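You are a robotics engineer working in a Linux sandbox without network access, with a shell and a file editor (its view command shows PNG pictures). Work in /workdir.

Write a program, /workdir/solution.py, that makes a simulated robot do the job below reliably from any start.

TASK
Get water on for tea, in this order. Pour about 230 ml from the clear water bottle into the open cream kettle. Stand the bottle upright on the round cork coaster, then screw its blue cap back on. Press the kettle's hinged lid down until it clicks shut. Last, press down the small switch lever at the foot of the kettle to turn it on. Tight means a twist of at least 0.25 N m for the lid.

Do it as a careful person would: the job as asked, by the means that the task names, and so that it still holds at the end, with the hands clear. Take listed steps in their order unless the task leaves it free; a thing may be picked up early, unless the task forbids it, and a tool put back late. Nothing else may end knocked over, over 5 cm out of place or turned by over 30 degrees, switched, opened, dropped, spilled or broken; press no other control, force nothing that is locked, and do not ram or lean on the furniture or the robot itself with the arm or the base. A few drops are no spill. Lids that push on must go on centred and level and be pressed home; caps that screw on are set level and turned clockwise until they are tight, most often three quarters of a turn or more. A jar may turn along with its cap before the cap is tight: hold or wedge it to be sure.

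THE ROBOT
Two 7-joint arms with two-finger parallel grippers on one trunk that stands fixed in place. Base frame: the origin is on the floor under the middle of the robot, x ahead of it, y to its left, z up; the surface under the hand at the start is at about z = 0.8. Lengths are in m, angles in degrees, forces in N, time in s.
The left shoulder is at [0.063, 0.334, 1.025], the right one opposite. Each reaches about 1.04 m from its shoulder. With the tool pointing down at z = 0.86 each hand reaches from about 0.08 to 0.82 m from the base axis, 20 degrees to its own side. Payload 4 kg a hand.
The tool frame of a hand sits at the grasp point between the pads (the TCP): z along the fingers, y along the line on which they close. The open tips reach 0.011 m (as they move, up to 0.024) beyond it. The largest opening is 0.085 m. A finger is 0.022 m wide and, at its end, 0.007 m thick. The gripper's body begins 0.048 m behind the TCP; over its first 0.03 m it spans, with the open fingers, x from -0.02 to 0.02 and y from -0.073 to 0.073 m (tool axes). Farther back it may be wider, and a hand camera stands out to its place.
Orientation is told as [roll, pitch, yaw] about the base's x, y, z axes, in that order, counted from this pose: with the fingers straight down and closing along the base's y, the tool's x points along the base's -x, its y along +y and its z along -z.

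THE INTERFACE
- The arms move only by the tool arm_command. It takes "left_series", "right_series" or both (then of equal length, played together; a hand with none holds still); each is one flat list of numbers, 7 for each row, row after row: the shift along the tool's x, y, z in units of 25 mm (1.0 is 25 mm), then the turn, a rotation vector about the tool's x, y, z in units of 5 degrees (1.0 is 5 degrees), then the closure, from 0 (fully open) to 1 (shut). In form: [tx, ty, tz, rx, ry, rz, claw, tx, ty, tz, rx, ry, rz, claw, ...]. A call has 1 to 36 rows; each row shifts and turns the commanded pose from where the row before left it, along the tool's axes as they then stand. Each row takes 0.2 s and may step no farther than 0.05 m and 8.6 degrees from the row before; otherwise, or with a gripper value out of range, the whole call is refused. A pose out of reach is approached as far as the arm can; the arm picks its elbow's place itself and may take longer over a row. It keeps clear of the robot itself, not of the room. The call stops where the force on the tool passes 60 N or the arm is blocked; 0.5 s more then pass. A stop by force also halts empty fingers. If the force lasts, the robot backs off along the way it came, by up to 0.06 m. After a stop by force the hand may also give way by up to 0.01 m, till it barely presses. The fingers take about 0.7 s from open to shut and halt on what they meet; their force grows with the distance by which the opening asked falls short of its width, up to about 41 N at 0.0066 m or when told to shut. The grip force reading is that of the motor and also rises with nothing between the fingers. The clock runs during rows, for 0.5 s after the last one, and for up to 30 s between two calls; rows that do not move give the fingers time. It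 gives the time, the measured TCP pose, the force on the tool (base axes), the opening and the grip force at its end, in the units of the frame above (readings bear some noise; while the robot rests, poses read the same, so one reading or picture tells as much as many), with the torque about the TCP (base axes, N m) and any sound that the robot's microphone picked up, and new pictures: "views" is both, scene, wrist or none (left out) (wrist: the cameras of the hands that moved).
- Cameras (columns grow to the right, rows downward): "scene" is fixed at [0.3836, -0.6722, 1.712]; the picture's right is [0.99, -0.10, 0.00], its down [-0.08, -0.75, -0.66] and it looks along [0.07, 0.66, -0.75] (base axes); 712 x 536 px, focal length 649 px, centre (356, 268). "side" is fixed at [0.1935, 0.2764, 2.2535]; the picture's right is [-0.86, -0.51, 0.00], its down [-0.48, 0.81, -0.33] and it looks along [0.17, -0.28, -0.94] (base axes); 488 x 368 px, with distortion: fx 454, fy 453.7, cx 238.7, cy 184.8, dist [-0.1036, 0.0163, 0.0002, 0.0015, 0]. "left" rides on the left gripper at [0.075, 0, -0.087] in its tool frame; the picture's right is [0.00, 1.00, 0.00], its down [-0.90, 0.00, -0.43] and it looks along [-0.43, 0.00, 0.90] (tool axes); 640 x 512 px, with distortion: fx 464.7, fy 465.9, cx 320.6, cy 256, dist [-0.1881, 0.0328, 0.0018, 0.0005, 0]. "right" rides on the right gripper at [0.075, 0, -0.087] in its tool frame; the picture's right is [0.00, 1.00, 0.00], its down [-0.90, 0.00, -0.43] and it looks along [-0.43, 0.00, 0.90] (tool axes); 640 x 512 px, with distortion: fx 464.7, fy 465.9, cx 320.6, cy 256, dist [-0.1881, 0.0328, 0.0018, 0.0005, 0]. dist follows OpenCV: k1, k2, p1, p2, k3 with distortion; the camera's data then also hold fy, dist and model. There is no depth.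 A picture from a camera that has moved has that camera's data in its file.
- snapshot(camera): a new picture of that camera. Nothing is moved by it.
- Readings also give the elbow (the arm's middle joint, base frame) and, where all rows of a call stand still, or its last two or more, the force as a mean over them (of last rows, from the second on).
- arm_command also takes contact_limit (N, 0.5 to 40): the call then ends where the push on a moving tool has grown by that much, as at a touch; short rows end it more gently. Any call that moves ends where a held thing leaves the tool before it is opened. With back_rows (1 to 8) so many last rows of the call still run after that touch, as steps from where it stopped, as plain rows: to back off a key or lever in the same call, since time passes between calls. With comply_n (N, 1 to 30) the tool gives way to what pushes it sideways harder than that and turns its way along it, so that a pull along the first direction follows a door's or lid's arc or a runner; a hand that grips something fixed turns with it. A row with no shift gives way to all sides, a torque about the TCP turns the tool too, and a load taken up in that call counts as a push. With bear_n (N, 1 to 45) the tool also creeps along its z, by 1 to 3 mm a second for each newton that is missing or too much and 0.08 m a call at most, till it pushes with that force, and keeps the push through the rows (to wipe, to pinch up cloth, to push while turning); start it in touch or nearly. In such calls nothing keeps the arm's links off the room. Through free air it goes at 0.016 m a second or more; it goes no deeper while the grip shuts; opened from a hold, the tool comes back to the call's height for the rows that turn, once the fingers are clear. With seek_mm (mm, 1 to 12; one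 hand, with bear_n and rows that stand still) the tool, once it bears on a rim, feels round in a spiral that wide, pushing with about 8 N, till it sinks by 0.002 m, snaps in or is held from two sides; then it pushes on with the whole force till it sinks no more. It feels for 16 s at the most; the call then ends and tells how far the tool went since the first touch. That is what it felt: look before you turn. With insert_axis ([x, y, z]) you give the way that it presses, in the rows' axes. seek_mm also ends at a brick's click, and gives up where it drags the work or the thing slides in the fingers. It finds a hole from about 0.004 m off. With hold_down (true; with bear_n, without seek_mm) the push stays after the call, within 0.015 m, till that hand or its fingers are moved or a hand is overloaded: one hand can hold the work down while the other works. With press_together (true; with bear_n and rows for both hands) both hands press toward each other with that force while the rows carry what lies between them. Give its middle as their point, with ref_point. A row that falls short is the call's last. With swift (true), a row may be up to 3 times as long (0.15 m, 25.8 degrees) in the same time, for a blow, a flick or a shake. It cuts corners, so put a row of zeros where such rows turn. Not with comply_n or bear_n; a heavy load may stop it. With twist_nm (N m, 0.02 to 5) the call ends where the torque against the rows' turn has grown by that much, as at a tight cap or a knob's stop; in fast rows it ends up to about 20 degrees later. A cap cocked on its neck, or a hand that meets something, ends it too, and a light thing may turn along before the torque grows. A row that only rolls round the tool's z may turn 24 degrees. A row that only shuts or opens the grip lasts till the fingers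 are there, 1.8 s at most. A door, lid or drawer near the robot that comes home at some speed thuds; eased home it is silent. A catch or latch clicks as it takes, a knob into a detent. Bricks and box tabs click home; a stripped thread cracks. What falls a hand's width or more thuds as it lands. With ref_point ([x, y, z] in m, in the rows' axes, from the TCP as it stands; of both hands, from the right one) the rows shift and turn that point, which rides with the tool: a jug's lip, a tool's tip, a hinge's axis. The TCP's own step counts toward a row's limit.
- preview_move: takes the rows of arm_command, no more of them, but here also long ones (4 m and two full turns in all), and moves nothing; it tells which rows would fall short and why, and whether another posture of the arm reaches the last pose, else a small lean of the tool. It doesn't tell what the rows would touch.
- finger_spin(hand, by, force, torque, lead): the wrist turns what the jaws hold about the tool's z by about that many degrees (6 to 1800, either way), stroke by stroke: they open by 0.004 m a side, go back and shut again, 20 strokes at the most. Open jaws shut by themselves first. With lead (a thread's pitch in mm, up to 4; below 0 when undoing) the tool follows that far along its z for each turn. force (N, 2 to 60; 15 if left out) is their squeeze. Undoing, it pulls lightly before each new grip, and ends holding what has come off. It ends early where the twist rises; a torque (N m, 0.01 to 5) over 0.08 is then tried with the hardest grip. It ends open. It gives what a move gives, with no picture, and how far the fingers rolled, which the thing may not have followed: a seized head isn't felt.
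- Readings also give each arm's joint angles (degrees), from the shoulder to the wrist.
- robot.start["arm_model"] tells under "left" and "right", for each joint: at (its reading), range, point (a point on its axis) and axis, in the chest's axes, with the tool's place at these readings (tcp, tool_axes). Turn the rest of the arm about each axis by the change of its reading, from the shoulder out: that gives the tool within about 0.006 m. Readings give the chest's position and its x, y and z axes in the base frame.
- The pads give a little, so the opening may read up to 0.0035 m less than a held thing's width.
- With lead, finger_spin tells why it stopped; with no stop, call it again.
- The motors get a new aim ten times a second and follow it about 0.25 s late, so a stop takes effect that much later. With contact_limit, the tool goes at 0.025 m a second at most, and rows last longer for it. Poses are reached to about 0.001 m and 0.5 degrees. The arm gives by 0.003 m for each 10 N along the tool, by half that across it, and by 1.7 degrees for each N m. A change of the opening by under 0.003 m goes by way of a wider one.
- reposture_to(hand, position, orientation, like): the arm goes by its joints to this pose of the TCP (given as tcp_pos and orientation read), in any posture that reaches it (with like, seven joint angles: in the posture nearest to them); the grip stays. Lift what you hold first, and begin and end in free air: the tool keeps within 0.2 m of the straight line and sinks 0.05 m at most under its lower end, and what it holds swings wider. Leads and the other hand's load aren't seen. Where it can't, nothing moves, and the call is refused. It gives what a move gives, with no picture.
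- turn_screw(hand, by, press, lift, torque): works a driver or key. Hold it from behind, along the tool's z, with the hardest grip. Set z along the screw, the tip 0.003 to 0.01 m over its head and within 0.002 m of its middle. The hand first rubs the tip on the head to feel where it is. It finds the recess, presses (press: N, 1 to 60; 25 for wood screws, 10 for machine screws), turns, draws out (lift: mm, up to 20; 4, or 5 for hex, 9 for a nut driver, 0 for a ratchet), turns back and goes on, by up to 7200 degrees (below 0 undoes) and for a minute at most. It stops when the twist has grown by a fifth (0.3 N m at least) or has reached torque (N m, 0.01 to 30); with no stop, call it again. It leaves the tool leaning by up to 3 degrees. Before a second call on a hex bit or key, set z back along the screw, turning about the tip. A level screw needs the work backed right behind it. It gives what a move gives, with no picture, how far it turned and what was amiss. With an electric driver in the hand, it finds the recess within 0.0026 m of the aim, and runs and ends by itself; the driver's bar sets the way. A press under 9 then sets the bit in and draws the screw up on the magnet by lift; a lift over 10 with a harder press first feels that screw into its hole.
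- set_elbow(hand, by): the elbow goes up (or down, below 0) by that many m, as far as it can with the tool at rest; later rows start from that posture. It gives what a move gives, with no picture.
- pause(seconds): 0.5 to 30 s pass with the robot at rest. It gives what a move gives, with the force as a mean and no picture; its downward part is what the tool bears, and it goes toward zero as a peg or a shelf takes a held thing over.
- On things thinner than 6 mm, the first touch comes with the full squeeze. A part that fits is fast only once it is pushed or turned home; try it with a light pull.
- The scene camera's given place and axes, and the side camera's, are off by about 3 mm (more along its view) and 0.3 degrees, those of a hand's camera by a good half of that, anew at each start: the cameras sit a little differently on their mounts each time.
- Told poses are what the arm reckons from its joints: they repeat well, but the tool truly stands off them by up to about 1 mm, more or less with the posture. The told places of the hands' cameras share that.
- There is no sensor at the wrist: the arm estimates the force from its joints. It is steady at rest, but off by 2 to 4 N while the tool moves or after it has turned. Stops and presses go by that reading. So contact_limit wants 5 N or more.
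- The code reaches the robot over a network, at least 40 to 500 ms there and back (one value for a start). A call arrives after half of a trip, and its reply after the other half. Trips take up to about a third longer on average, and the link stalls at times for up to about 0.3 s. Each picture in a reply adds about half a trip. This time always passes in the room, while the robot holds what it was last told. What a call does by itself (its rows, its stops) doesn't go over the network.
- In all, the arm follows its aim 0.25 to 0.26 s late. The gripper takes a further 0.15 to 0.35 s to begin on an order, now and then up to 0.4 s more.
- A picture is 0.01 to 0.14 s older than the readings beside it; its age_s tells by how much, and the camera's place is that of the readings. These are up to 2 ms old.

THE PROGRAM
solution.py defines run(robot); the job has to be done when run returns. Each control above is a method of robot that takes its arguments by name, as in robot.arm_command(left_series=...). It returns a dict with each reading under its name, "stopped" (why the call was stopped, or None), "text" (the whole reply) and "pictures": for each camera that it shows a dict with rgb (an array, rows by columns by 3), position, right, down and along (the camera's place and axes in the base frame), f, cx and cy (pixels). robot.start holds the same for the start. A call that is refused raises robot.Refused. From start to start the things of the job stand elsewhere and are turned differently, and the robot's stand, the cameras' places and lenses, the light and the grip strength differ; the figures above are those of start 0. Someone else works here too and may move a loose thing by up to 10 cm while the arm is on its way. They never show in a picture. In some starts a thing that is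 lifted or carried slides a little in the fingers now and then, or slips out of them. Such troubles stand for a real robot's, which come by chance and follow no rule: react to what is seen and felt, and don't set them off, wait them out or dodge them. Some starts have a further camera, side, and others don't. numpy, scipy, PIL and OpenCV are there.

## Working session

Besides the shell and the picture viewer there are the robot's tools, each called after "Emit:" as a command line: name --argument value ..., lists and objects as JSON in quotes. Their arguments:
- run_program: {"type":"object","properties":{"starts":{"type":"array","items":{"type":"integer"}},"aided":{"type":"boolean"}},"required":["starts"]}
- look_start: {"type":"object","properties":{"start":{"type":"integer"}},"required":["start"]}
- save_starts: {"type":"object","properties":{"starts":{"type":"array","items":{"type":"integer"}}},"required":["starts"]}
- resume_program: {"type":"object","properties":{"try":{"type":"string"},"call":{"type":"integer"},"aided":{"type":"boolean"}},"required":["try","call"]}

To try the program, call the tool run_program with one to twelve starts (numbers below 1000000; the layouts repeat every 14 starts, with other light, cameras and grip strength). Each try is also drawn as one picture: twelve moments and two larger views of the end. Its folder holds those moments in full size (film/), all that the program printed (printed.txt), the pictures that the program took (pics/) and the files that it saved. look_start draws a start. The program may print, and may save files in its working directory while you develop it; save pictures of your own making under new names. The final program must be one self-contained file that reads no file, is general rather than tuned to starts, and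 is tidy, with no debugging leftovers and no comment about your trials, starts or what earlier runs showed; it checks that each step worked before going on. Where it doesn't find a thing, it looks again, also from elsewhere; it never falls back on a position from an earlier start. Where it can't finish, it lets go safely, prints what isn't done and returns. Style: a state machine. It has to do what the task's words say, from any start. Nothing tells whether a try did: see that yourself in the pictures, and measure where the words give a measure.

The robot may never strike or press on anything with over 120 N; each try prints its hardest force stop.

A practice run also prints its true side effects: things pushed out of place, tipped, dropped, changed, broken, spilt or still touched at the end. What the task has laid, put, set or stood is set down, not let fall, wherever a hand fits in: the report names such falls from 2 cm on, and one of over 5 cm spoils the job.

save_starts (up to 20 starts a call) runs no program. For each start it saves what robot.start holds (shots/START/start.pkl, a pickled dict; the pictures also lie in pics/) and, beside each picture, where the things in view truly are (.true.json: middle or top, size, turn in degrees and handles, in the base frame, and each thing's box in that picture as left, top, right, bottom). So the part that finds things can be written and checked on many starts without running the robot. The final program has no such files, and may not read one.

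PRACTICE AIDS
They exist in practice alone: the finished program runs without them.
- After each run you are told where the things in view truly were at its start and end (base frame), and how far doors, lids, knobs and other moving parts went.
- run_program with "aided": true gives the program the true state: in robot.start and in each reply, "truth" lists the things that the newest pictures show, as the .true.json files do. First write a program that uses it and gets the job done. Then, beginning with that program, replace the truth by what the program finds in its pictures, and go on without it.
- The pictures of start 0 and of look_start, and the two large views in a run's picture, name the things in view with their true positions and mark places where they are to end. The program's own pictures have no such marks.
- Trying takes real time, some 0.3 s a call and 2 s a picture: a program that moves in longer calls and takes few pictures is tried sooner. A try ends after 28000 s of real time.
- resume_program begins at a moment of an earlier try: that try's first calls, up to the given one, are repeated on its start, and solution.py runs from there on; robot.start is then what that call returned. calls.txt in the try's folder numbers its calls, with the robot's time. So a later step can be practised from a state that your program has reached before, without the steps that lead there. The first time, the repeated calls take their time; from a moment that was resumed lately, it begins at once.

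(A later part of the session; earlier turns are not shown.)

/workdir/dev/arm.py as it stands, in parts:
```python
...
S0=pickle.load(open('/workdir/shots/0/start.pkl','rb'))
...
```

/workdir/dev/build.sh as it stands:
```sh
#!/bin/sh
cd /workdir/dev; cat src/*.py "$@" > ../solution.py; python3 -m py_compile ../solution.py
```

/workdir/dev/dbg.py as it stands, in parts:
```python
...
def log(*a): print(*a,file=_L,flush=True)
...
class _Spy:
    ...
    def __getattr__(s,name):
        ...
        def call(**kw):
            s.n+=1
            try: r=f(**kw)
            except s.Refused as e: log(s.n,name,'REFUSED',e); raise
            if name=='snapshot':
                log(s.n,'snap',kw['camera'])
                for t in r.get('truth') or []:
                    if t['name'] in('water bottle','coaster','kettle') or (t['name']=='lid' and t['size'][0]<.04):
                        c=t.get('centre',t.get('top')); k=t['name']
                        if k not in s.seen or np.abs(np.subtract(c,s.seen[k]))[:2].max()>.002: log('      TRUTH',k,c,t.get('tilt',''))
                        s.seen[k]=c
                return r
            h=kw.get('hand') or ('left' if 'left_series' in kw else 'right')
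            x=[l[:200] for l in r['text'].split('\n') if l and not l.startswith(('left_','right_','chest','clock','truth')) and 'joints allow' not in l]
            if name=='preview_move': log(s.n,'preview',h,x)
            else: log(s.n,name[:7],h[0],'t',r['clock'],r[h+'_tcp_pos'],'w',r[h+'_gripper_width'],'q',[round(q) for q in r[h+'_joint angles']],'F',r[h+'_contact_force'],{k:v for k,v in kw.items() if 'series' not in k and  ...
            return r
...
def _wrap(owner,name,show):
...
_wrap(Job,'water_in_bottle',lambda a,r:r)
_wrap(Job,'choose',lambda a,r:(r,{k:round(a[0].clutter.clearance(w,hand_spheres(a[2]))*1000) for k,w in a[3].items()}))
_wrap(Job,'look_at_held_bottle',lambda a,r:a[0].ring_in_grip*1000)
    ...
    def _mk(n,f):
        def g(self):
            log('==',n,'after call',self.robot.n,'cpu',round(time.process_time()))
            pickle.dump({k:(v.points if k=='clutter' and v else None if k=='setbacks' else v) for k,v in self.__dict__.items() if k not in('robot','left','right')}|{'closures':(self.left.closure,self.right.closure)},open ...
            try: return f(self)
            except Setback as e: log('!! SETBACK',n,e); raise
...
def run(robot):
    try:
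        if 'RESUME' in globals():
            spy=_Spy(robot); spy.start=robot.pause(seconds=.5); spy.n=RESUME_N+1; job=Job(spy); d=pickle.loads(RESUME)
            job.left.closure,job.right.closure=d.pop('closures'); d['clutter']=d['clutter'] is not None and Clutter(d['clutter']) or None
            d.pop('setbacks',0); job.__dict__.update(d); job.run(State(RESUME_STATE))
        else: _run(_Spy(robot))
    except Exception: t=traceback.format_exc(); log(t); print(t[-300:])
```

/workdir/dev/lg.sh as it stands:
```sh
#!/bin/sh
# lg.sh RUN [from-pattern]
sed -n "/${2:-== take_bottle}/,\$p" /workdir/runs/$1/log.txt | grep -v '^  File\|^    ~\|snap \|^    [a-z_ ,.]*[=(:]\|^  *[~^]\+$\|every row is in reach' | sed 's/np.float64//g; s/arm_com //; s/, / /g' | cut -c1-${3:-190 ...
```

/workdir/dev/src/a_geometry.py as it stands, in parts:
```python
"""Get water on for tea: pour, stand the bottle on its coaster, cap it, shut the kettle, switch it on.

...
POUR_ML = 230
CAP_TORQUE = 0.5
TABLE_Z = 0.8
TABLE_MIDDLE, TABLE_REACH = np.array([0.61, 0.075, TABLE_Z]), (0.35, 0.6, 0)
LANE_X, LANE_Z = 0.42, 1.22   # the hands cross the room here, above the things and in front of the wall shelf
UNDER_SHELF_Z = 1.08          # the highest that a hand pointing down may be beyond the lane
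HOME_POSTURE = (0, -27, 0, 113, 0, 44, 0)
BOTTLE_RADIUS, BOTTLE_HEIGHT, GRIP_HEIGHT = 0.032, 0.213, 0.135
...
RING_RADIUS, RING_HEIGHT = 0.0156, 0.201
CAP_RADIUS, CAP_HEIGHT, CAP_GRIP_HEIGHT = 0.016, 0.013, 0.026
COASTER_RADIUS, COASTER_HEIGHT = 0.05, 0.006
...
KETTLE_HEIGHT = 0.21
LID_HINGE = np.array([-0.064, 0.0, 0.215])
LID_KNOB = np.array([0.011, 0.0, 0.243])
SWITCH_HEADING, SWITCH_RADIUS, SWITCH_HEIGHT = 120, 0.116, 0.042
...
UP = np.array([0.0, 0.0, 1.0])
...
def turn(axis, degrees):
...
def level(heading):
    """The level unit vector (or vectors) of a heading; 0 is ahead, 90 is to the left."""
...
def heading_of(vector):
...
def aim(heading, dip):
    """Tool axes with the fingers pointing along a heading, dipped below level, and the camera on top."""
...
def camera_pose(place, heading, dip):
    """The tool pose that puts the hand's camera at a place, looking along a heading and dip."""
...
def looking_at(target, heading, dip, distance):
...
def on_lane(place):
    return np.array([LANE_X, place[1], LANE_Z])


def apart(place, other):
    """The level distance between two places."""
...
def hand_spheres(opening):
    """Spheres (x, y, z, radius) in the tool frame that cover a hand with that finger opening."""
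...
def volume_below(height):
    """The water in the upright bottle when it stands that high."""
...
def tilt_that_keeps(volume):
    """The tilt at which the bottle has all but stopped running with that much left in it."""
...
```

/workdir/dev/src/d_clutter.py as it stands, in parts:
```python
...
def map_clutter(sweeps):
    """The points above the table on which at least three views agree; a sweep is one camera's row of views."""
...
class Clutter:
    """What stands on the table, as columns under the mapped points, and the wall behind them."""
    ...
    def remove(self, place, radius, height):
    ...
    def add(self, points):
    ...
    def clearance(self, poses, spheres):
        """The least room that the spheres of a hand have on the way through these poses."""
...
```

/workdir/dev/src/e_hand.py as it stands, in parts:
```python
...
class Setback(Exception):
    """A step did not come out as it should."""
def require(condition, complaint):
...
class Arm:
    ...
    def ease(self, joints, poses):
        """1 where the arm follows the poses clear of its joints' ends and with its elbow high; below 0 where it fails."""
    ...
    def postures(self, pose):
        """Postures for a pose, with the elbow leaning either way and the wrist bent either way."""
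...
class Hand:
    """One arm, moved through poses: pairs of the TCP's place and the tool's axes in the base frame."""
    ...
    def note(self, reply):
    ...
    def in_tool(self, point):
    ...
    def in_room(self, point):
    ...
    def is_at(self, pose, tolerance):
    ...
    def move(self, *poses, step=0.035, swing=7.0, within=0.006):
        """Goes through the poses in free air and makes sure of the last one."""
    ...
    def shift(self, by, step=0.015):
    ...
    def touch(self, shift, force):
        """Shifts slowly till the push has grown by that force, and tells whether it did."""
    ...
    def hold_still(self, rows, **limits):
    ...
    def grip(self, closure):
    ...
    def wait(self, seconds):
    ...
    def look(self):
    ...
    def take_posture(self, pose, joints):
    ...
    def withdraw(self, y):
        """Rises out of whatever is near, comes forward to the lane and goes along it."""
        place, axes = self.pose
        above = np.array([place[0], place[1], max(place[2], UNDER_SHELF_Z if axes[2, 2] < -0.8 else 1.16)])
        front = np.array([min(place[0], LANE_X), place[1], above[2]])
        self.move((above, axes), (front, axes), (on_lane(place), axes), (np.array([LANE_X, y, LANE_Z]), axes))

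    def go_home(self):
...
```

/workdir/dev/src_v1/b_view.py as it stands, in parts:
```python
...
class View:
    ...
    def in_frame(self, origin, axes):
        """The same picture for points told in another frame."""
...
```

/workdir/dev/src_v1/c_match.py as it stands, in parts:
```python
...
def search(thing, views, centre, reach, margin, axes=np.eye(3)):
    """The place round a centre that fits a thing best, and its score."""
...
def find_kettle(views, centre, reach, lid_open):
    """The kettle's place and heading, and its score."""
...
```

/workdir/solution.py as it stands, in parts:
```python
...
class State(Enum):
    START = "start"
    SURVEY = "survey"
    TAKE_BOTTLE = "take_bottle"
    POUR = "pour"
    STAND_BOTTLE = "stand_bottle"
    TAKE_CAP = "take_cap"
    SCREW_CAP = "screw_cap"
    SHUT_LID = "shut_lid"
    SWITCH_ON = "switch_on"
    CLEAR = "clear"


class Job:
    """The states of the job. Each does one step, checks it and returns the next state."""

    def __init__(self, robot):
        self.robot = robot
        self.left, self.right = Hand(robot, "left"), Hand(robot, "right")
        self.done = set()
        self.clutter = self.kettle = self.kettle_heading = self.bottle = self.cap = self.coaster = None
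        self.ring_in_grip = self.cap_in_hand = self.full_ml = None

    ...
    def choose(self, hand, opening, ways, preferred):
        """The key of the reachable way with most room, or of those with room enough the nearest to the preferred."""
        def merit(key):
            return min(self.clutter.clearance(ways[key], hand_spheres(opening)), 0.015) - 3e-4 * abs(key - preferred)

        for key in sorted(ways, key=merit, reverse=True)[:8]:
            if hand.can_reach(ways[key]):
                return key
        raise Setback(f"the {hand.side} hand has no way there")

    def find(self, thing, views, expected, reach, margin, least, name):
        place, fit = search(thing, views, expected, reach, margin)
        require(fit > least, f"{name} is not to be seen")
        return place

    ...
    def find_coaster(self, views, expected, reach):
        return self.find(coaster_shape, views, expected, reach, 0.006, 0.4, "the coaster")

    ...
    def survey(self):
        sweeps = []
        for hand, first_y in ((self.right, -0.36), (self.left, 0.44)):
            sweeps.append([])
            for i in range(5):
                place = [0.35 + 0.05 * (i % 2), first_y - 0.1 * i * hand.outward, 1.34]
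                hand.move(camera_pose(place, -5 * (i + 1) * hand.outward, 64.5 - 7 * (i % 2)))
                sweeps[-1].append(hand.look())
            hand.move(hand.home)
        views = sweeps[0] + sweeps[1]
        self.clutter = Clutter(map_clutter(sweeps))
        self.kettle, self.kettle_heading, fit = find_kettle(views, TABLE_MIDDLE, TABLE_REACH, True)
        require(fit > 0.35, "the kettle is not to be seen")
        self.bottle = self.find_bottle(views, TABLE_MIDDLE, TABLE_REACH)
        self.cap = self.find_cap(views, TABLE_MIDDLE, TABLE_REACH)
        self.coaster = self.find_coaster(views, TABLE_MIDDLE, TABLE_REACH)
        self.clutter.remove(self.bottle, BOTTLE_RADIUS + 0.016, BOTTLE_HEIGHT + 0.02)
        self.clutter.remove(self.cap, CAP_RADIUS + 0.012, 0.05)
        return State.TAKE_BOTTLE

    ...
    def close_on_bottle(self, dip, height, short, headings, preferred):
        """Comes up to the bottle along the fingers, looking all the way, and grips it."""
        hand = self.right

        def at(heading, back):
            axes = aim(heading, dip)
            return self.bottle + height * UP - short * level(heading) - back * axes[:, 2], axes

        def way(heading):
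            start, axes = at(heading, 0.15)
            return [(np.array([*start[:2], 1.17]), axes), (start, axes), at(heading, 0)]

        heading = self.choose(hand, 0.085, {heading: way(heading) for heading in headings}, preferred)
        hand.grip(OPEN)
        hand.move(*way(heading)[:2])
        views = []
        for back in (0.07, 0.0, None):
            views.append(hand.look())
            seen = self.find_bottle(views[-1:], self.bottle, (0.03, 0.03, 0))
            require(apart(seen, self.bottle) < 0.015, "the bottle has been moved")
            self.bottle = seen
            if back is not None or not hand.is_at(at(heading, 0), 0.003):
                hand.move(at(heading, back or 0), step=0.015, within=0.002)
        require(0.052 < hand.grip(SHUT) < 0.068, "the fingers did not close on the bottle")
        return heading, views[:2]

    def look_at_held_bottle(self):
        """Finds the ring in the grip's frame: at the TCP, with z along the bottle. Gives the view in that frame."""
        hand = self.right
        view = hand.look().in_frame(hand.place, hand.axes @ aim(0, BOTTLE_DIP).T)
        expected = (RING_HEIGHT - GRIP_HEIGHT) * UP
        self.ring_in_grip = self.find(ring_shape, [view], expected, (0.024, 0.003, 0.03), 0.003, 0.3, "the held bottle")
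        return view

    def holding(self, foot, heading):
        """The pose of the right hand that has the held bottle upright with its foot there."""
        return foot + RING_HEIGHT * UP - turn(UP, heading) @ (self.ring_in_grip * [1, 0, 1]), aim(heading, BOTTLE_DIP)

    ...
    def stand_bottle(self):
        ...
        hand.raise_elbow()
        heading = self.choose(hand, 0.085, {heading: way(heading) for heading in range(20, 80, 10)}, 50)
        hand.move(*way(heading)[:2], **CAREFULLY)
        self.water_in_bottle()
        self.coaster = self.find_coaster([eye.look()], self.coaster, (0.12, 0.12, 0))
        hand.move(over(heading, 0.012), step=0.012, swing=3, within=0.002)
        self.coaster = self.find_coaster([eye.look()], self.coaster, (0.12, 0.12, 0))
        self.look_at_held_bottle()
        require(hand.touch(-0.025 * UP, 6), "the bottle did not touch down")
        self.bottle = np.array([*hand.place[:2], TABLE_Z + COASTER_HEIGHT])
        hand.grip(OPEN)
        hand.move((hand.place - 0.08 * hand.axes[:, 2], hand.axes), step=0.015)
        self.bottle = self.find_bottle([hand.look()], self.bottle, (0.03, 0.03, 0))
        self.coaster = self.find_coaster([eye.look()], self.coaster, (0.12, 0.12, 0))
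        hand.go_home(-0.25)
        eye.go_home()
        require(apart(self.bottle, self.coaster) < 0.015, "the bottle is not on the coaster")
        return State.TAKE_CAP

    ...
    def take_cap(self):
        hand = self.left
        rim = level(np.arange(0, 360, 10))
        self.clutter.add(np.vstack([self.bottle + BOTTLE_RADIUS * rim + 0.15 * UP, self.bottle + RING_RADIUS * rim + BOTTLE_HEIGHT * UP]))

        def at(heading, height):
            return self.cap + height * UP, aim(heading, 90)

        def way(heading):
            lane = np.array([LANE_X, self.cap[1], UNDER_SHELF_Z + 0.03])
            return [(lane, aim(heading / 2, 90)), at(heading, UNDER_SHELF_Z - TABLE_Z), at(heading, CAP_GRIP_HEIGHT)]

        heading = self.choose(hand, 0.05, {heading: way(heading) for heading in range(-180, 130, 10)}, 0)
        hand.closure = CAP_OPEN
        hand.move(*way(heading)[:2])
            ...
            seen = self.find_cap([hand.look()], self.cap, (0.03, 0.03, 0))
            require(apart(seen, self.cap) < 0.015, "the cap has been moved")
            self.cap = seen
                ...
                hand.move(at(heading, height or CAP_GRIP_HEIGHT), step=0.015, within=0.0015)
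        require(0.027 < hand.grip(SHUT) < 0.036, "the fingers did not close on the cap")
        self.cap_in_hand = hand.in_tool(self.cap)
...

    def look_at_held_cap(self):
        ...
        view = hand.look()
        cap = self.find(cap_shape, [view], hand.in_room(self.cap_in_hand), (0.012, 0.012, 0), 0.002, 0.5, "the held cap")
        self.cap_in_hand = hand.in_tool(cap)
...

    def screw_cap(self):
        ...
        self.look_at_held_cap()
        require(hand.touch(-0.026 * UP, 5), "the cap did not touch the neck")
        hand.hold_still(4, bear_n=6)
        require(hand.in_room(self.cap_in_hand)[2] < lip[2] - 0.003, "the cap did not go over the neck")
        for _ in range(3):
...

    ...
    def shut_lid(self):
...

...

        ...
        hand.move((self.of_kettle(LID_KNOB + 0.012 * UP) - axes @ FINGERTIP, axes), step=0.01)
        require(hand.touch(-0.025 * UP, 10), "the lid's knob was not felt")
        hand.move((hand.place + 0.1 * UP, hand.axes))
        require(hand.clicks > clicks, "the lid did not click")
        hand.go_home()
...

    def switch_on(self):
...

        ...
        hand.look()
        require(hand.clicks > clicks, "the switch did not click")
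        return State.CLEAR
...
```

```bash
cd /workdir/dev; cat > src/f_job.py <<'E'

# ---------------------------------------------------------------- the job

SHUT, OPEN, CAP_OPEN = 1.0, 0.0, 0.42
FINGERTIP = np.array([0.0, 0.0, 0.024])
BOTTLE_DIP, CARRY_Z = 30, 1.13
GRIP_FRAME = aim(0, BOTTLE_DIP).T
BOTTLE_IN_HAND = np.vstack([hand_spheres(0.06), [(*GRIP_FRAME @ (z * UP), 0.033) for z in np.arange(-0.11, 0.03, 0.02)]])
CAREFULLY = {"step": 0.02, "swing": 4.0}
ATTEMPTS = 4


class State(Enum):
    START = "start"
    SURVEY = "survey"
    TAKE_BOTTLE = "take_bottle"
    POUR = "pour"
    STAND_BOTTLE = "stand_bottle"
    TAKE_CAP = "take_cap"
    SCREW_CAP = "screw_cap"
    SHUT_LID = "shut_lid"
    SWITCH_ON = "switch_on"
    RECOVER = "recover"
    GIVE_UP = "give_up"


STEPS = {State.POUR: "pour the water", State.STAND_BOTTLE: "stand the bottle on the coaster",
         State.SCREW_CAP: "screw the cap on", State.SHUT_LID: "shut the lid", State.SWITCH_ON: "switch the kettle on"}


class Job:
    """The states of the job. Each does one step, checks it and returns the next state."""

    def __init__(self, robot):
        self.robot = robot
        self.left, self.right = Hand(robot, "left"), Hand(robot, "right")
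        self.done, self.setbacks = set(), Counter()
        self.clutter = self.kettle = self.kettle_heading = self.bottle = self.cap = self.coaster = None
        self.ring_in_grip = self.cap_in_hand = self.full_ml = None

    def run(self, state=State.START):
        while state:
            try:
                state = getattr(self, state.value)()
            except (Setback, self.robot.Refused) as setback:
                print(f"{state.value}: {setback}")
                self.setbacks[state] += 1
                state = State.RECOVER if self.setbacks[state] < ATTEMPTS else State.GIVE_UP

    def next_state(self, *finished):
        self.done.update(finished)
        step = next((step for step in STEPS if step not in self.done), None)
        if step in (State.POUR, State.STAND_BOTTLE) and not self.holds_bottle():
            return State.TAKE_BOTTLE
        return State.TAKE_CAP if step is State.SCREW_CAP else step

    # ---- shared means

    def ranked(self, ways, spheres, preferred):
        """The keys of the passable ways: those with most room first, or with room enough, those nearest the preferred."""
        room = {key: self.clutter.clearance(way, spheres) for key, way in ways.items()}
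        return sorted((key for key in ways if room[key] > -0.02),
                      key=lambda key: 3e-4 * abs(key - preferred) - min(room[key], 0.015))

    def set_out(self, hand, ways, opening, preferred, then=()):
        """Takes an empty hand to the start of the best of these ways, and tells which that is."""
        for key in self.ranked(ways, hand_spheres(opening), preferred)[:6]:
            if hand.set_out([*ways[key], *then]):
                return key
        raise Setback(f"the {hand.side} hand has no way there")

    def carrying_way(self, ways, preferred):
        """The key of the best of these ways for the held bottle."""
        hand = self.right
        keys = self.ranked(ways, BOTTLE_IN_HAND, preferred)[:4]
        require(keys, "there is no room for the bottle")
        return max(keys, key=lambda key: min(hand.arm.ease(hand.joints, [hand.pose, *ways[key]]), 0.3))

    def find(self, thing, views, expected, reach, margin, least, name):
        place, fit = search(thing, views, expected, reach, margin)
        require(fit > least, f"{name} is not to be seen")
        return place

    def find_bottle(self, views, expected, reach):
        ring = self.find(ring_shape, views, expected + RING_HEIGHT * UP, reach, 0.003, 0.25, "the bottle")
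        return ring - RING_HEIGHT * UP

    def find_cap(self, views, expected, reach):
        return self.find(cap_shape, views, expected, reach, 0.004, 0.6, "the cap")

    def find_coaster(self, views, expected, reach):
        return self.find(coaster_shape, views, expected, reach, 0.006, 0.4, "the coaster")

    def of_kettle(self, point):
        return self.kettle + turn(UP, self.kettle_heading) @ point

    def holds_bottle(self):
        return self.right.closure == SHUT and self.right.opening > 0.04

    def holds_cap(self):
        return self.left.closure == SHUT and self.left.opening > 0.008

    # ---- survey

    def start(self):
        for hand in (self.left, self.right):
            hand.take_posture(hand.home, HOME_POSTURE)
        return State.SURVEY

    def survey(self):
        sweeps = []
        for hand, first_y in ((self.right, -0.36), (self.left, 0.44)):
            sweeps.append([])
            for i in range(5):
                place = [0.35 + 0.05 * (i % 2), first_y - 0.1 * i * hand.outward, 1.34]
                hand.move(camera_pose(place, -5 * (i + 1) * hand.outward, 64.5 - 7 * (i % 2)))
                sweeps[-1].append(hand.look())
            hand.move(hand.home)
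        views = sweeps[0] + sweeps[1]
        self.clutter = Clutter(map_clutter(sweeps))
        self.kettle, self.kettle_heading, fit = find_kettle(views, TABLE_MIDDLE, TABLE_REACH, State.SHUT_LID not in self.done)
        require(fit > 0.35, "the kettle is not to be seen")
        if State.SCREW_CAP not in self.done:
            self.coaster = self.find_coaster(views, TABLE_MIDDLE, TABLE_REACH)
            self.bottle = self.find_bottle(views, TABLE_MIDDLE, TABLE_REACH)
            if apart(self.bottle, self.coaster) < COASTER_RADIUS:
                self.bottle = self.find_bottle(views, self.bottle + COASTER_HEIGHT * UP, (0.009, 0.009, 0))
            if apart(self.bottle, self.coaster) > 0.015:
                self.done.discard(State.STAND_BOTTLE)
            self.cap = self.find_cap(views, TABLE_MIDDLE, TABLE_REACH)
            self.clutter.remove(self.bottle, BOTTLE_RADIUS + 0.016, BOTTLE_HEIGHT + 0.02)
            self.clutter.remove(self.cap, CAP_RADIUS + 0.012, 0.05)
        return self.next_state()

    # ---- the bottle

    def close_on_bottle(self, dip, offset, headings, preferred, then=()):
        """Comes up to the bottle along the fingers, looking all the way, and grips it. Gives the views."""
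        hand = self.right

        def near(heading, back):
            axes = aim(heading, BOTTLE_DIP)
            return self.bottle + GRIP_HEIGHT * UP - back * axes[:, 2], axes

        def gripping(heading):
            return near(heading, 0)[0] + turn(UP, heading) @ offset, aim(heading, dip)

        def way(heading):
            start, axes = near(heading, 0.15)
            return [(on_lane(start), axes), (np.array([*start[:2], 1.17]), axes), (start, axes), gripping(heading)]

        hand.grip(OPEN)
        heading = self.set_out(hand, {heading: way(heading) for heading in headings}, 0.085, preferred, then)
        hand.move(*way(heading)[1:3])
        views = []
        for back in (0.07, 0.02, None):
            views.append(hand.look())
            seen = self.find_bottle(views[-1:], self.bottle, (0.03, 0.03, 0))
            require(apart(seen, self.bottle) < 0.015, "the bottle has been moved")
            self.bottle = seen
            hand.move(near(heading, back) if back else gripping(heading), step=0.015, swing=4, within=0.002)
        require(0.052 < hand.grip(SHUT) < 0.068, "the fingers did not close on the bottle")
        return views

    def look_at_held_bottle(self):
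        """Finds the ring in the grip's frame: at the TCP, with z along the bottle. Gives the view in that frame."""
        hand = self.right
        require(self.holds_bottle(), "the bottle has left the fingers")
        view = hand.look().in_frame(hand.place, hand.axes @ GRIP_FRAME)
        expected = (RING_HEIGHT - GRIP_HEIGHT) * UP
        self.ring_in_grip = self.find(ring_shape, [view], expected, (0.024, 0.003, 0.03), 0.003, 0.3, "the held bottle")
        return view

    def holding(self, foot, heading):
        """The pose of the right hand that has the held bottle upright with its foot there."""
        return foot + (RING_HEIGHT - self.ring_in_grip[2]) * UP, aim(heading, BOTTLE_DIP)

    def take_bottle(self):
        hand = self.right
        self.ring_in_grip = (RING_HEIGHT - GRIP_HEIGHT) * UP
        lifted = (np.array([*self.bottle[:2], CARRY_Z]) - 0.1 * level(15), aim(15, BOTTLE_DIP))
        pouring = [] if State.POUR in self.done else self.pouring(-25, 0, 45, 90, 45, 0)
        then = [lifted, *pouring, *self.way_to(self.coaster, 50, (pouring or [lifted])[-1][0])]
        views = self.close_on_bottle(BOTTLE_DIP, np.zeros(3), range(-20, 65, 5), 15, then)
        if self.full_ml is None:
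            surface, fit = search(water_shape, views[:2], self.bottle + 0.1 * UP, (0.002, 0.002, 0.06), 0.001)
            self.full_ml = volume_below(surface[2] - self.bottle[2])
        back = -level(heading_of(hand.axes[:, 2]))
        hand.shift(0.03 * UP + 0.005 * back, step=0.01)
        self.look_at_held_bottle()
        above = np.array([*hand.place[:2], CARRY_Z]) + 0.015 * back
        hand.move((above, hand.axes), (above + 0.11 * back, hand.axes), **CAREFULLY)
        self.look_at_held_bottle()
        return self.next_state()

    def water_in_bottle(self):
        view = self.look_at_held_bottle()
        foot = self.ring_in_grip - RING_HEIGHT * UP
        surface, fit = search(water_shape, [view], foot + 0.09 * UP, (0.004, 0.004, 0.06), 0.001)
        return volume_below(surface[2] - foot[2]), fit

    def pouring(self, slant, *tilts):
        """Poses that tilt the bottle toward the kettle, at a slant to its spout, the mouth over it once water runs."""
        heading, poses = self.kettle_heading - 180 + slant, []
        place, axes = self.holding(-BOTTLE_HEIGHT * UP, heading + 75)
        for tilt in tilts:
            back = np.interp(tilt, [0, 45, 65], [0.17, 0.06, 0.018])
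            height = KETTLE_HEIGHT + np.interp(tilt, [0, 45, 70, 88], [0.2, 0.16, 0.115, 0.095])
            tipped = turn(level(heading + 90), tilt)
            poses.append((self.kettle - back * level(heading) + height * UP + tipped @ place, tipped @ axes))
        return poses

    def pour(self):
        hand = self.right
        slant = self.carrying_way({slant: self.pouring(slant, 0, 20, 45, 65, 80, 92) for slant in range(-35, 0, 10)}, -25)
        hand.move(*self.pouring(slant, 0), **CAREFULLY)
        self.look_at_held_bottle()
        tilt = tilt_that_keeps(self.full_ml - POUR_ML)
        hand.move(*self.pouring(slant, 20, 45, 55, 65), step=0.02, swing=3.5)
        hand.move(*self.pouring(slant, 70, 80, tilt), step=0.02, swing=0.6, within=0.002)
        hand.wait(16)
        hand.move(*self.pouring(slant, 70, 65, 45, 20, 0), **CAREFULLY)
        hand.wait(1)
        self.water_in_bottle()
        return self.next_state(State.POUR)

    def way_to(self, foot, heading, start):
        """The way of the held bottle from a place at carrying height to stand with its foot there."""
        place, axes = self.holding(foot + COASTER_HEIGHT * UP, heading)
        corner = np.array([min(place[0], LANE_X + 0.06), start[1], CARRY_Z])
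        return [(corner, aim(heading / 2, BOTTLE_DIP)), (np.array([*place[:2], CARRY_Z]), axes), (place, axes)]

    def set_bottle_down(self, foot):
        hand = self.right
        place, axes = self.holding(foot, heading_of(hand.axes[:, 2]))
        hand.move((place + 0.025 * UP, axes), step=0.012, swing=3, within=0.002)
        for _ in range(3):
            require(hand.touch((place[2] - 0.015 - hand.place[2]) * UP, 6), "the bottle did not touch down")
            if hand.place[2] < place[2] + 0.005:
                break
        self.bottle = foot
        self.let_go_of_bottle()

    def let_go_of_bottle(self):
        self.right.grip(OPEN)
        self.right.shift(-0.08 * aim(heading_of(self.right.axes[:, 2]), BOTTLE_DIP)[:, 2])

    def coaster_stays(self):
        seen = self.find_coaster([self.left.look()], self.coaster, (0.13, 0.13, 0))
        if apart(seen, self.coaster) < 0.01:
            return True
        self.coaster = seen
        return False

    def stand_bottle(self):
        hand, eye = self.right, self.left
        eye.move(looking_at(self.coaster + 0.05 * UP, -50, 50, 0.48))
        self.coaster_stays()
        ways = {heading: self.way_to(self.coaster, heading, hand.place) for heading in range(20, 80, 10)}
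        heading = self.carrying_way(ways, 50)
        hand.move(*ways[heading][:2], **CAREFULLY)
        if not self.coaster_stays():
            return State.STAND_BOTTLE
        hand.move(self.holding(self.coaster + 0.04 * UP, heading), step=0.012)
        if not self.coaster_stays():
            hand.move(ways[heading][1], **CAREFULLY)
            return State.STAND_BOTTLE
        self.set_bottle_down(self.coaster + COASTER_HEIGHT * UP)
        self.bottle = self.find_bottle([hand.look()], self.bottle, (0.03, 0.03, 0))
        self.coaster_stays()
        require(apart(self.bottle, self.coaster) < 0.015, "the bottle is not on the coaster")
        hand.withdraw(-0.25)
        eye.go_home()
        return self.next_state(State.STAND_BOTTLE)

    # ---- the cap

    def take_cap(self):
        hand = self.left
        rim = level(np.arange(0, 360, 10))
        self.clutter.add(np.vstack([self.bottle + BOTTLE_RADIUS * rim + 0.15 * UP,
                                    self.bottle + RING_RADIUS * rim + BOTTLE_HEIGHT * UP]))

        def at(heading, height):
            return self.cap + height * UP, aim(heading, 90)

        def way(heading):
            front = np.array([LANE_X, self.cap[1], UNDER_SHELF_Z + 0.03])
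            return [(front, aim(heading / 2, 90)), at(heading, UNDER_SHELF_Z - TABLE_Z), at(heading, CAP_GRIP_HEIGHT)]

        hand.grip(CAP_OPEN)
        heading = self.set_out(hand, {heading: way(heading) for heading in range(-180, 130, 10)}, 0.05, 0)
        self.clutter.remove(self.bottle, BOTTLE_RADIUS + 0.002, BOTTLE_HEIGHT + 0.02)
        hand.move(way(heading)[1])
        for height in (0.13, 0.06, CAP_GRIP_HEIGHT, None):
            seen = self.find_cap([hand.look()], self.cap, (0.03, 0.03, 0))
            require(apart(seen, self.cap) < 0.015, "the cap has been moved")
            self.cap = seen
            if height or not hand.is_at(at(heading, CAP_GRIP_HEIGHT), 0.002):
                hand.move(at(heading, height or CAP_GRIP_HEIGHT), step=0.015, within=0.0015)
        require(0.027 < hand.grip(SHUT) < 0.036, "the fingers did not close on the cap")
        self.cap_in_hand, self.cap_heading = hand.in_tool(self.cap), heading
        hand.move(at(heading, 0.045), step=0.01)
        self.look_at_held_cap()
        hand.move(at(heading, UNDER_SHELF_Z - TABLE_Z), step=0.025)
        self.look_at_held_cap()
        return State.SCREW_CAP

    def look_at_held_cap(self):
        hand = self.left
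        require(self.holds_cap(), "the cap has left the fingers")
        view = hand.look()
        cap = self.find(cap_shape, [view], hand.in_room(self.cap_in_hand), (0.012, 0.012, 0), 0.002, 0.5, "the held cap")
        self.cap_in_hand = hand.in_tool(cap)
        return view

    def screw_cap(self):
        hand, heading = self.left, 90
        hover = np.array([*self.bottle[:2], UNDER_SHELF_Z])
        hand.move(((hand.place + hover) / 2, aim((heading + self.cap_heading) / 2, 90)),
                  (hover - 0.02 * level(heading), aim(heading, 90)), step=0.025)
        self.close_on_bottle(18, np.array([-0.005, 0, -0.007]), range(30, 75, 5), 50)
        view = self.look_at_held_cap()
        self.bottle = self.find_bottle([view], self.bottle, (0.015, 0.015, 0))
        lip, axes = self.bottle + BOTTLE_HEIGHT * UP, aim(heading, 90)
        hand.move((lip + 0.012 * UP - axes @ self.cap_in_hand, axes), step=0.01, within=0.0008)
        self.look_at_held_cap()
        require(hand.touch(-0.026 * UP, 5), "the cap did not touch the neck")
        hand.hold_still(4, bear_n=6)
        require(hand.in_room(self.cap_in_hand)[2] < lip[2] - 0.003, "the cap did not go over the neck")
        for _ in range(3):
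            reply = hand.note(self.robot.finger_spin(hand="left", by=360, force=20, torque=CAP_TORQUE, lead=2.7))
            if reply["stopped"]:
                break
        hand.grip(CAP_OPEN)
        hand.shift((UNDER_SHELF_Z - hand.place[2]) * UP)
        hand.look()
        self.let_go_of_bottle()
        self.right.look()
        hand.withdraw(0.5)
        self.right.go_home()
        return self.next_state(State.SCREW_CAP)

    # ---- the kettle

    def look_at_kettle(self, lid_open):
        hand, views = self.right, []
        for heading in (25, -5):
            hand.move(looking_at(self.kettle + 0.1 * UP, heading, 62, 0.45))
            views.append(hand.look())
        self.kettle, self.kettle_heading, fit = find_kettle(views, self.kettle, (0.12, 0.12, 0), lid_open)
        require(fit > 0.35, "the kettle is not to be seen")
        return views

    def shut_lid(self):
        hand = self.right
        self.look_at_kettle(True)

        def behind_lid(angle, gap):
            axes = aim(self.kettle_heading, 90 - 0.43 * angle)
            return self.of_kettle(LID_HINGE + turn([0, -1, 0], angle) @ [0.107, 0, gap]) - axes @ FINGERTIP, axes

        start, axes = behind_lid(82, 0.045)
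        push = [behind_lid(angle, 0.012 if angle > 30 else 0.02) for angle in (82, 70, 55, 40, 25, 12)]
        way = [(on_lane(start), axes), (np.array([*start[:2], 1.2]), axes), (start, axes)]
        hand.grip(SHUT)
        clicks = hand.clicks
        require(hand.set_out(way + push), "the right hand has no way to the lid")
        hand.move(*way[1:])
        hand.move(*push, step=0.008, swing=3)
        axes = aim(self.kettle_heading, 90)
        hand.move((self.of_kettle(LID_KNOB + 0.012 * UP) - axes @ FINGERTIP, axes), step=0.01)
        require(hand.touch(-0.025 * UP, 10), "the lid's knob was not felt")
        hand.shift(0.04 * UP)
        require(hand.clicks > clicks, "the lid did not click")
        hand.go_home()
        return self.next_state(State.SHUT_LID)

    def switch_on(self):
        hand = self.right
        hand.grip(OPEN)
        self.look_at_kettle(False)
        paddle = self.of_kettle(SWITCH_RADIUS * level(SWITCH_HEADING) + SWITCH_HEIGHT * UP)
        axes = aim(self.kettle_heading + SWITCH_HEADING - 155, 62)

        def above(height):
            return paddle + height * UP - axes @ (FINGERTIP - [0.011, 0, 0]), axes

        watch = (above(0.27)[0] - 0.03 * level(heading_of(axes[:, 2])), axes)
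        hand.grip(SHUT)
        clicks = hand.clicks
        require(hand.set_out([(np.array([*watch[0][:2], 1.15]), axes), watch, above(0)]), "the right hand has no way to the switch")
        hand.move(watch)
        hand.look()
        hand.move(above(0.05), above(0.008), step=0.02, within=0.002)
        hand.touch(-0.02 * UP, 8)
        hand.move(above(0.05), watch)
        hand.look()
        require(hand.clicks > clicks, "the switch did not click")
        hand.go_home()
        return self.next_state(State.SWITCH_ON)

    # ---- setbacks

    def put_bottle_back(self):
        hand = self.right
        if hand.place[2] < self.bottle[2] + GRIP_HEIGHT + 0.003:
            self.let_go_of_bottle()
            return
        heading = heading_of(hand.axes[:, 2])
        hand.move((np.array([*hand.place[:2], max(hand.place[2], CARRY_Z)]), aim(heading, BOTTLE_DIP)), **CAREFULLY)
        ways = {heading: self.way_to(self.bottle, heading, hand.place) for heading in range(-20, 80, 10)}
        hand.move(*ways[self.carrying_way(ways, 15)][:2], **CAREFULLY)
        self.set_bottle_down(self.bottle)

    def put_cap_back(self):
        hand, axes = self.left, aim(self.cap_heading, 90)
        hand.move((np.array([*self.cap[:2], UNDER_SHELF_Z]), axes), (self.cap + (CAP_GRIP_HEIGHT + 0.015) * UP, axes))
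        hand.touch(-0.02 * UP, 6)
        hand.grip(CAP_OPEN)

    def clear_hands(self):
        """Sets down whatever is held and takes both hands home, empty."""
        if self.holds_cap() and self.left.place[2] < UNDER_SHELF_Z:
            self.left.shift((UNDER_SHELF_Z - self.left.place[2]) * UP)
        if self.holds_bottle():
            self.put_bottle_back()
        self.right.go_home()
        if self.holds_cap():
            self.put_cap_back()
        self.left.go_home()
        for hand in (self.left, self.right):
            hand.grip(OPEN)

    def recover(self):
        self.clear_hands()
        return State.SURVEY

    def give_up(self):
        try:
            self.clear_hands()
        except (Setback, self.robot.Refused) as setback:
            print(f"The hands could not be cleared: {setback}")
        print("Not done:", "; ".join(words for step, words in STEPS.items() if step not in self.done))
        return None


def run(robot):
    Job(robot).run()
E
python3 - <<'E'
p='/workdir/dev/dbg.py'; s=open(p).read()
s=s.replace("_wrap(Job,'choose',lambda a,r:(r,{k:round(a[0].clutter.clearance(w,hand_spheres(a[2]))*1000) for k,w in a[3].items()}))",
"_wrap(Job,'ranked',lambda a,r:[(k,round(a[0].clutter.clearance(a[1][k],a[2])*1000)) for k in r[:5]])\n_wrap(Job,'carrying_way',lambda a,r:(r,round(a[0].right.arm.ease(a[0].right.joints,[a[0].right.pose,*a[1][r]]),2)))\n_wrap(Hand,'set_out',lambda a,r:(r,round(a[0].arm.ease(a[0].joints,a[1]),2)))")
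s=s.replace("""{k:(v.points if k=='clutter' and v else None if k=='setbacks' else v)""","""{k:(v.points if k=='clutter' and v else None if k=='setbacks' else [x.value for x in v] if k=='done' else v)""")
s=s.replace("d.pop('setbacks',0);","d.pop('setbacks',0); d['done']={State(x) for x in d['done']};")
s=s.replace("""                for t in r.get('truth') or []:
                    if t['name'] in('water bottle','coaster','kettle') or (t['name']=='lid' and t['size'][0]<.04):
                        c=t.get('centre',t.get('top')); k=t['name']
                        if k not in s.seen or np.abs(np.subtract(c,s.seen[k]))[:2].max()>.002: log('      TRUTH',k,c,t.get('tilt',''))
                        s.seen[k]=c
""","""                for t in r.get('truth') or []:
                    c=t.get('centre',t.get('top')); k=t['name']+str(np.round(t['size'][0],2) if t['name']=='lid' else '')
                    if c is None: continue
                    if k in s.seen and .002<np.abs(np.subtract(c,s.seen[k])).max() and (t['name'] in('water bottle','coaster','kettle','lid') or np.abs(np.subtract(c,s.seen[k])).max()<.12): log('      TRUTH',k,s.seen[k],'->',c,t.get('tilt',''))
                    s.seen[k]=c
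""")
open(p,'w').write(s)
E
./build.sh dbg.py; cat > t21.py <<'E'
from data import *
from arm import S0
a=Arm(S0,'right'); t=time.time()
pose=(np.array([.42,-.07,1.22]),aim(15,30))
for q in a.postures(pose): print(q.round(),round(a.ease(q,[pose,(np.array([.716,-.034,.935]),aim(15,30))]),2))
print(time.time()-t)
E
python3 t21.py
```

```text
[ 64. -13.   1. 114.  60.  48. -77.] 1.0
[  64.  -13.    1.  114. -120.  -48.  103.] 1.0
[  9. -16. -37. 113.  38.  33. -58.] 1.0
[   9.  -16.  -37.  113. -142.  -33.  122.] 1.0
[108. -17.  33. 115.  71.  62. -85.] 0.04
[ 108.  -17.   33.  115. -109.  -62.   95.] 1.0
[-30. -32. -49. 113. -25.  30.   1.] 1.0
[ -30.  -32.  -49.  113.  155.  -30. -179.] -1.57
[174.  24. 141. 115.  12.  27. -31.] 0.11
[ 174.   24.  141.  115. -168.  -27.  149.] 0.12
0.15964055061340332
```

```bash
cd /workdir/dev; python3 - <<'E'
p='/workdir/dev/src/a_geometry.py'; s=open(p).read()
s=s.replace("return np.array([LANE_X, place[1], LANE_Z])","return np.array([min(place[0], LANE_X), place[1], LANE_Z])")
open(p,'w').write(s)
p='/workdir/dev/src/e_hand.py'; s=open(p).read()
s=s.replace("""        front = np.array([min(place[0], LANE_X), place[1], above[2]])
""","""        front = np.array([*on_lane(place)[:2], above[2]])
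""")
open(p,'w').write(s)
E
./build.sh dbg.py
```

```text
(no output)
```

Emit:
run_program --starts '[0,5]' --aided true

```text
start 0: the program ran to its end; ended at 226 s after 91 calls; force stops 0; side effects: water/cap is still touched; picture: runs/014_start0/film.png
truly, at the start (base frame, m): water bottle middle [0.716, -0.034, 0.906], turned 76.0 degrees; kettle middle [0.55, -0.284, 0.914], turned -90.0 degrees; coaster top [0.428, 0.259, 0.806], turned 88.0 degrees; kettle lid middle [0.55, -0.305, 1.072], turned to 82.0 degrees (shut 0.0, open 82.0); kettle switch middle [0.453, -0.308, 0.838], turned to 0.0 degrees (shut 0.0, open 14.0); lid middle [0.58, -0.04, 0.907], turned -90.0 degrees; mug middle [0.44, -0.04, 0.847], turned -120.0 degrees; tumbler middle [0.43, 0.1, 0.846], turned -90.0 degrees; teaspoon middle [0.385, -0.15, 0.807], turned -85.0 degrees; tea tin middle [0.58, -0.04, 0.856], turned -90.0 degrees; spray bottle middle [0.62, 0.23, 0.935], turned -90.0 degrees
truly, at the end (base frame, m): water bottle middle [0.432, 0.263, 0.912], turned 113.0 degrees; kettle middle [0.55, -0.284, 0.914], turned -90.0 degrees; coaster top [0.428, 0.259, 0.806], turned 88.0 degrees; kettle lid middle [0.55, -0.305, 1.072], turned to 81.8 degrees (shut 0.0, open 82.0); kettle switch middle [0.453, -0.308, 0.838], turned to 0.0 degrees (shut 0.0, open 14.0); lid middle [0.434, 0.243, 1.07], turned 31.0 degrees; spray bottle middle [0.62, 0.23, 0.935], turned -90.0 degrees; coaster middle [0.428, 0.259, 0.803], turned 88.0 degrees; tumbler middle [0.43, 0.1, 0.846], turned -90.0 degrees; sponge middle [0.63, 0.335, 0.816]; lid middle [0.58, -0.04, 0.907], turned -90.0 degrees; mug middle [0.44, -0.04, 0.847], turned -120.0 degrees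; tea tin middle [0.58, -0.04, 0.856], turned -90.0 degrees; dish cloth middle [0.521, 0.539, 0.801], its own corners [[0.36, 0.692, 0.801], [0.368, 0.389, 0.802], [0.672, 0.392, 0.801], [0.664, 0.694, 0.803]], 100% lying open
truly, parts that move: kettle lid turns from 0 (shut) to 82 (open) degrees: 82 at the start, 81.8 to 82 on the way, 81.8 at the end; kettle switch turns from 0 (shut) to 14 (open) degrees: 0 at the start, 0 to 0 on the way, 0 at the end; spray bottle trigger turns from 0 (shut) to 20 (open) degrees: -0 at the start, -0 to -0 on the way, -0 at the end; top sideboard drawer slides from 0 (shut) to 308 (open) mm: 0 at the start, 0 to 0 on the way, 0 at the end
screw_cap: the bottle is not to be seen
recover: the right hand fell short of its aim
recover: the right hand fell short of its aim
recover: the right hand fell short of its aim
recover: the right hand fell short of its aim
The hands could not be cleared: the right hand fell short of its aim
Not done: screw the cap on; shut the lid; switch the kettle on

start 5: the program ran to its end; ended at 398 s after 194 calls; force stops 0; side effects: none; picture: runs/014_start5/film.png
truly, at the start (base frame, m): water bottle middle [0.802, 0.168, 0.906], turned -47.0 degrees; kettle middle [0.65, -0.184, 0.914], turned -90.0 degrees; coaster top [0.583, 0.396, 0.806], turned 22.0 degrees; kettle lid middle [0.651, -0.205, 1.072], turned to 82.0 degrees (shut 0.0, open 82.0); kettle switch middle [0.553, -0.208, 0.838], turned to 0.0 degrees (shut 0.0, open 14.0); tumbler middle [0.53, 0.2, 0.846], turned -90.0 degrees; mug middle [0.54, 0.06, 0.847], turned -120.0 degrees
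truly, at the end (base frame, m): water bottle middle [0.587, 0.402, 0.912], turned -1.0 degrees; kettle middle [0.65, -0.184, 0.914], turned -90.0 degrees; coaster top [0.583, 0.396, 0.806], turned 22.0 degrees; kettle lid middle [0.651, -0.205, 1.072], turned to 81.8 degrees (shut 0.0, open 82.0); kettle switch middle [0.553, -0.208, 0.838], turned to 0.0 degrees (shut 0.0, open 14.0); spray bottle trigger middle [0.72, 0.367, 1.025], turned to -0.0 degrees (shut 0.0, open 20.0); tumbler middle [0.53, 0.2, 0.846], turned -90.0 degrees; spray bottle middle [0.72, 0.33, 0.935], turned -90.0 degrees; bookend middle [0.72, 0.378, 1.56], turned -90.0 degrees; coaster middle [0.583, 0.396, 0.803], turned 22.0 degrees
truly, parts that move: kettle lid turns from 0 (shut) to 82 (open) degrees: 82 at the start, 81.8 to 82 on the way, 81.8 at the end; kettle switch turns from 0 (shut) to 14 (open) degrees: 0 at the start, 0 to 0 on the way, 0 at the end; spray bottle trigger turns from 0 (shut) to 20 (open) degrees: -0 at the start, -0 to -0 on the way, -0 at the end; top sideboard drawer slides from 0 (shut) to 308 (open) mm: 0 at the start, 0 to 0 on the way, 0 at the end
screw_cap: it found no way there; nothing moved
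survey: the bottle is not to be seen
survey: the bottle is not to be seen
survey: the bottle is not to be seen
survey: the bottle is not to be seen
Not done: screw the cap on; shut the lid; switch the kettle on
```

```bash
cd /workdir; dev/lg.sh 014_start0 '== take_bottle' 170 | grep -v 'search\|look_at' | head -50;  dev/lg.sh 014_start0 '== screw_cap' 240 | head -22
```

```text
== take_bottle after call 24 cpu 23
25 r t 65.1 [0.4199 -0.3601 1.2204] w 0.0853 q [2 -27 7 113 -2 44 7] F [2.4 3.4 1.0]  
    ranked [(15 -4) (10 -5) (-20 0) (20 -9) (5 -8)]
26 r t 68.0 [0.422 -0.0669 1.2195] w 0.0853 q [-20 -26 -50 112 2 28 -24] F [1.3 3.4 2.6]  
27 r t 71.4 [0.5903 -0.0681 1.0103] w 0.0853 q [-117 -25 -139 122 0 -21 -19] F [2.7 4.3 1.7]  
29 r t 73.9 [0.6546 -0.0495 0.9699] w 0.0853 q [-128 -35 -146 114 5 -23 -25] F [2.5 2.3 2.7]  
31 r t 75.9 [0.6949 -0.0391 0.9448] w 0.0853 q [-132 -41 -149 107 7 -23 -28] F [1.7 4.2 2.1]  
33 r t 77.6 [0.712 -0.0355 0.9347] w 0.0853 q [-134 -43 -150 104 8 -23 -29] F [2.2 4.7 1.2]  
34 r t 79.7 [0.7115 -0.0354 0.9357] w 0.0605 q [-134 -43 -150 104 7 -23 -29] F [1.3 3.4 3.7]  
35 r t 81.5 [0.7063 -0.0365 0.9653] w 0.0601 q [-133 -39 -150 104 9 -19 -29] F [2.3 2.6 -2.6]  
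      TRUTH water bottle [0.716 -0.034 0.906] -> [0.712 -0.035 0.936] 0
37 r t 85.8 [0.5858 -0.0687 1.1298] w 0.0601 q [-100 -14 -122 111 17 3 -32] F [2.6 3.2 -2.2]  
      TRUTH water bottle [0.712 -0.035 0.936] -> [0.591 -0.068 1.1] 0
== pour after call 38 cpu 23
    ranked [(-25 42) (-35 19) (-15 44) (-5 47)]
39 r t 90.1 [0.6227 -0.0968 1.1336] w 0.0601 q [-101 -54 -100 69 -1 60 -64] F [0.6 3.5 -2.9]  
      TRUTH water bottle [0.591 -0.068 1.1] -> [0.626 -0.1 1.103] 0
41 r t 95.5 [0.5857 -0.1728 1.1021] w 0.0601 q [-88 -25 -101 122 -21 -8 -82] F [2.9 3.1 -3.2]  
42 r t 103.5 [0.5893 -0.1665 1.1028] w 0.0601 q [-107 -19 -122 131 -13 -34 -102] F [5.4 5.0 -3.8]  
43 r t 105.5 [0.5892 -0.166 1.1039] w 0.0601 q [-109 -19 -124 132 -12 -38 -106] F [4.1 4.7 -1.7]  
44 pause r t 122.3 [0.5891 -0.1657 1.1042] w 0.0601 q [-109 -19 -124 132 -12 -38 -106] F [4.5 3.9 -1.2] {'seconds': 16} 
45 r t 128.3 [0.6219 -0.0968 1.1344] w 0.0601 q [-100 -54 -98 70 -3 60 -63] F [0.8 1.5 -2.2]  
46 pause r t 130.1 [0.6218 -0.097 1.1351] w 0.0601 q [-100 -55 -98 69 -3 61 -63] F [-0.1 2.5 0.2] {'seconds': 1} 
== stand_bottle after call 47 cpu 24
48 l t 134.2 [0.2599 0.4597 1.1156] w 0.0853 q [45 -73 63 116 5 72 63] F [3.0 -7.1 -6.6]  
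      TRUTH coaster [0.428 0.259 0.806] -> [0.428 0.259 0.803] 0
    ranked [(50 76) (40 78) (60 76) (30 83) (70 72)]
50 r t 144.1 [0.4294 0.2612 1.1312] w 0.0601 q [23 36 -66 93 96 43 -81] F [3.2 3.3 0.0]  
      TRUTH water bottle [0.625 -0.1 1.104] -> [0.432 0.264 1.099] 0
      TRUTH coaster [0.428 0.259 0.803] -> [0.428 0.259 0.806] 
      TRUTH coaster [0.428 0.259 0.806] -> [0.428 0.259 0.803] 0
52 r t 148.0 [0.4277 0.2604 0.9782] w 0.0601 q [27 50 -60 106 128 49 -110] F [2.7 3.1 -1.8]  
      TRUTH water bottle [0.432 0.264 1.099] -> [0.431 0.264 0.947] 0
      TRUTH coaster [0.428 0.259 0.803] -> [0.428 0.259 0.806] 
      TRUTH coaster [0.428 0.259 0.806] -> [0.428 0.259 0.803] 0
54 r t 149.5 [0.4284 0.2607 0.9692] w 0.0601 q [27 51 -59 106 130 50 -111] F [2.6 2.9 -1.0]  
55 r t 153.6 [0.4283 0.26 0.9444] w 0.0601 q [28 54 -58 107 135 53 -114] F [0.1 -0.4 0.3] {'contact_limit': 6} ["stopped in row 16 (right hand): the force on the tool cha
56 r t 155.2 [0.4283 0.26 0.9443] w 0.0853 q [28 54 -58 107 135 53 -114] F [-0.6 -0.7 0.9]  
57 r t 157.2 [0.384 0.2062 0.9838] w 0.0853 q [24 45 -64 118 130 56 -118] F [0.7 0.0 1.2]  
      TRUTH water bottle [0.431 0.264 0.947] -> [0.432 0.263 0.912] 0
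      TRUTH coaster [0.428 0.259 0.803] -> [0.428 0.259 0.806] 
      TRUTH coaster [0.428 0.259 0.806] -> [0.428 0.259 0.803] 0
      TRUTH coaster [0.428 0.259 0.803] -> [0.428 0.259 0.806] 
      TRUTH coaster [0.428 0.259 0.806] -> [0.428 0.259 0.803] 0
60 r t 163.8 [0.4218 -0.2508 1.221] w 0.0853 q [-68 68 -149 112 60 71 -20] F [0.7 0.9 -0.1]  
61 l t 167.6 [0.42 0.3611 1.2183] w 0.0853 q [65 -51 61 109 -6 52 55] F [3.9 -6.3 -6.0]  
62 repostu l t 172.1 [0.4198 0.3597 1.22] w 0.0853 q [3 -27 8 114 -1 44 6] F [4.4 -6.8 -8.6]  
== take_cap after call 62 cpu 25
63 l t 173.7 [0.4198 0.3596 1.22] w 0.0491 q [3 -27 8 114 -1 44 6] F [4.2 -7.2 -8.7]  
    ranked [(-30 3) (0 -11) (-20 -5) (-10 -10) (-40 -2)]
== screw_cap after call 77 cpu 25
78 l t 198.1 [0.4302 0.2408 1.0802] w 0.0315 q [18 10 6 90 -1 81 -102] F [2.5 -3.2 -8.2]  
79 r t 199.1 [0.4221 -0.2501 1.2201] w 0.0853 q [-68 69 -149 112 60 70 -20] F [0.4 0.2 0.5]  
    ranked [(50 54) (45 56) (55 53) (40 58) (60 51)]
80 repostu r t 210.3 [0.347 0.1614 1.2199] w 0.0853 q [61 0 -7 103 -138 -24 131] F [0.3 0.6 0.1]  
81 r t 213.1 [0.346 0.1606 1.0163] w 0.0853 q [53 18 -18 127 -42 -32 32] F [-0.6 0.1 2.3]  
      TRUTH coaster [0.428 0.259 0.803] -> [0.428 0.259 0.806] 
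      TRUTH lid0.03 [0.529 0.172 1.061] -> [0.43 0.241 1.061] 0
      TRUTH coaster [0.428 0.259 0.806] -> [0.428 0.259 0.803] 0
    search ring_shape [0.431  0.2611 1.007 ] fit 0.32 d [1.  0.4 0. ]
83 r t 215.6 [0.3922 0.214 0.9752] w 0.0853 q [52 30 -18 118 -37 -33 31] F [-1.4 0.7 0.2]  
      TRUTH coaster [0.428 0.259 0.803] -> [0.428 0.259 0.806] 
      TRUTH coaster [0.428 0.259 0.806] -> [0.428 0.259 0.803] 0
    search ring_shape [0.4302 0.2612 1.007 ] fit 0.52 d [-0.8  0.1  0. ]
85 r t 217.7 [0.4186 0.2487 0.9513] w 0.0853 q [52 37 -16 111 -35 -32 32] F [-1.2 1.0 1.7]  
      TRUTH coaster [0.428 0.259 0.803] -> [0.428 0.259 0.806] 
      TRUTH coaster [0.428 0.259 0.806] -> [0.428 0.259 0.803] 0
    search ring_shape [0.4298 0.2602 1.007 ] fit 0.24 d [-0.4 -1.   0. ]
!! SETBACK screw_cap the bottle is not to be seen
== recover after call 86 cpu 26
87 r t 221.3 [0.4164 0.2461 1.1382] w 0.0853 q [62 18 -2 97 -114 -14 108] F [-7.9 -5.7 -17.0]  ['right hand out of reach approached as far as the arm can: row 6 (row 6: the arm would meet the other arm; short by 0.012 m and 0.0 degrees)']
!! SETBACK recover the right hand fell short of its aim
```

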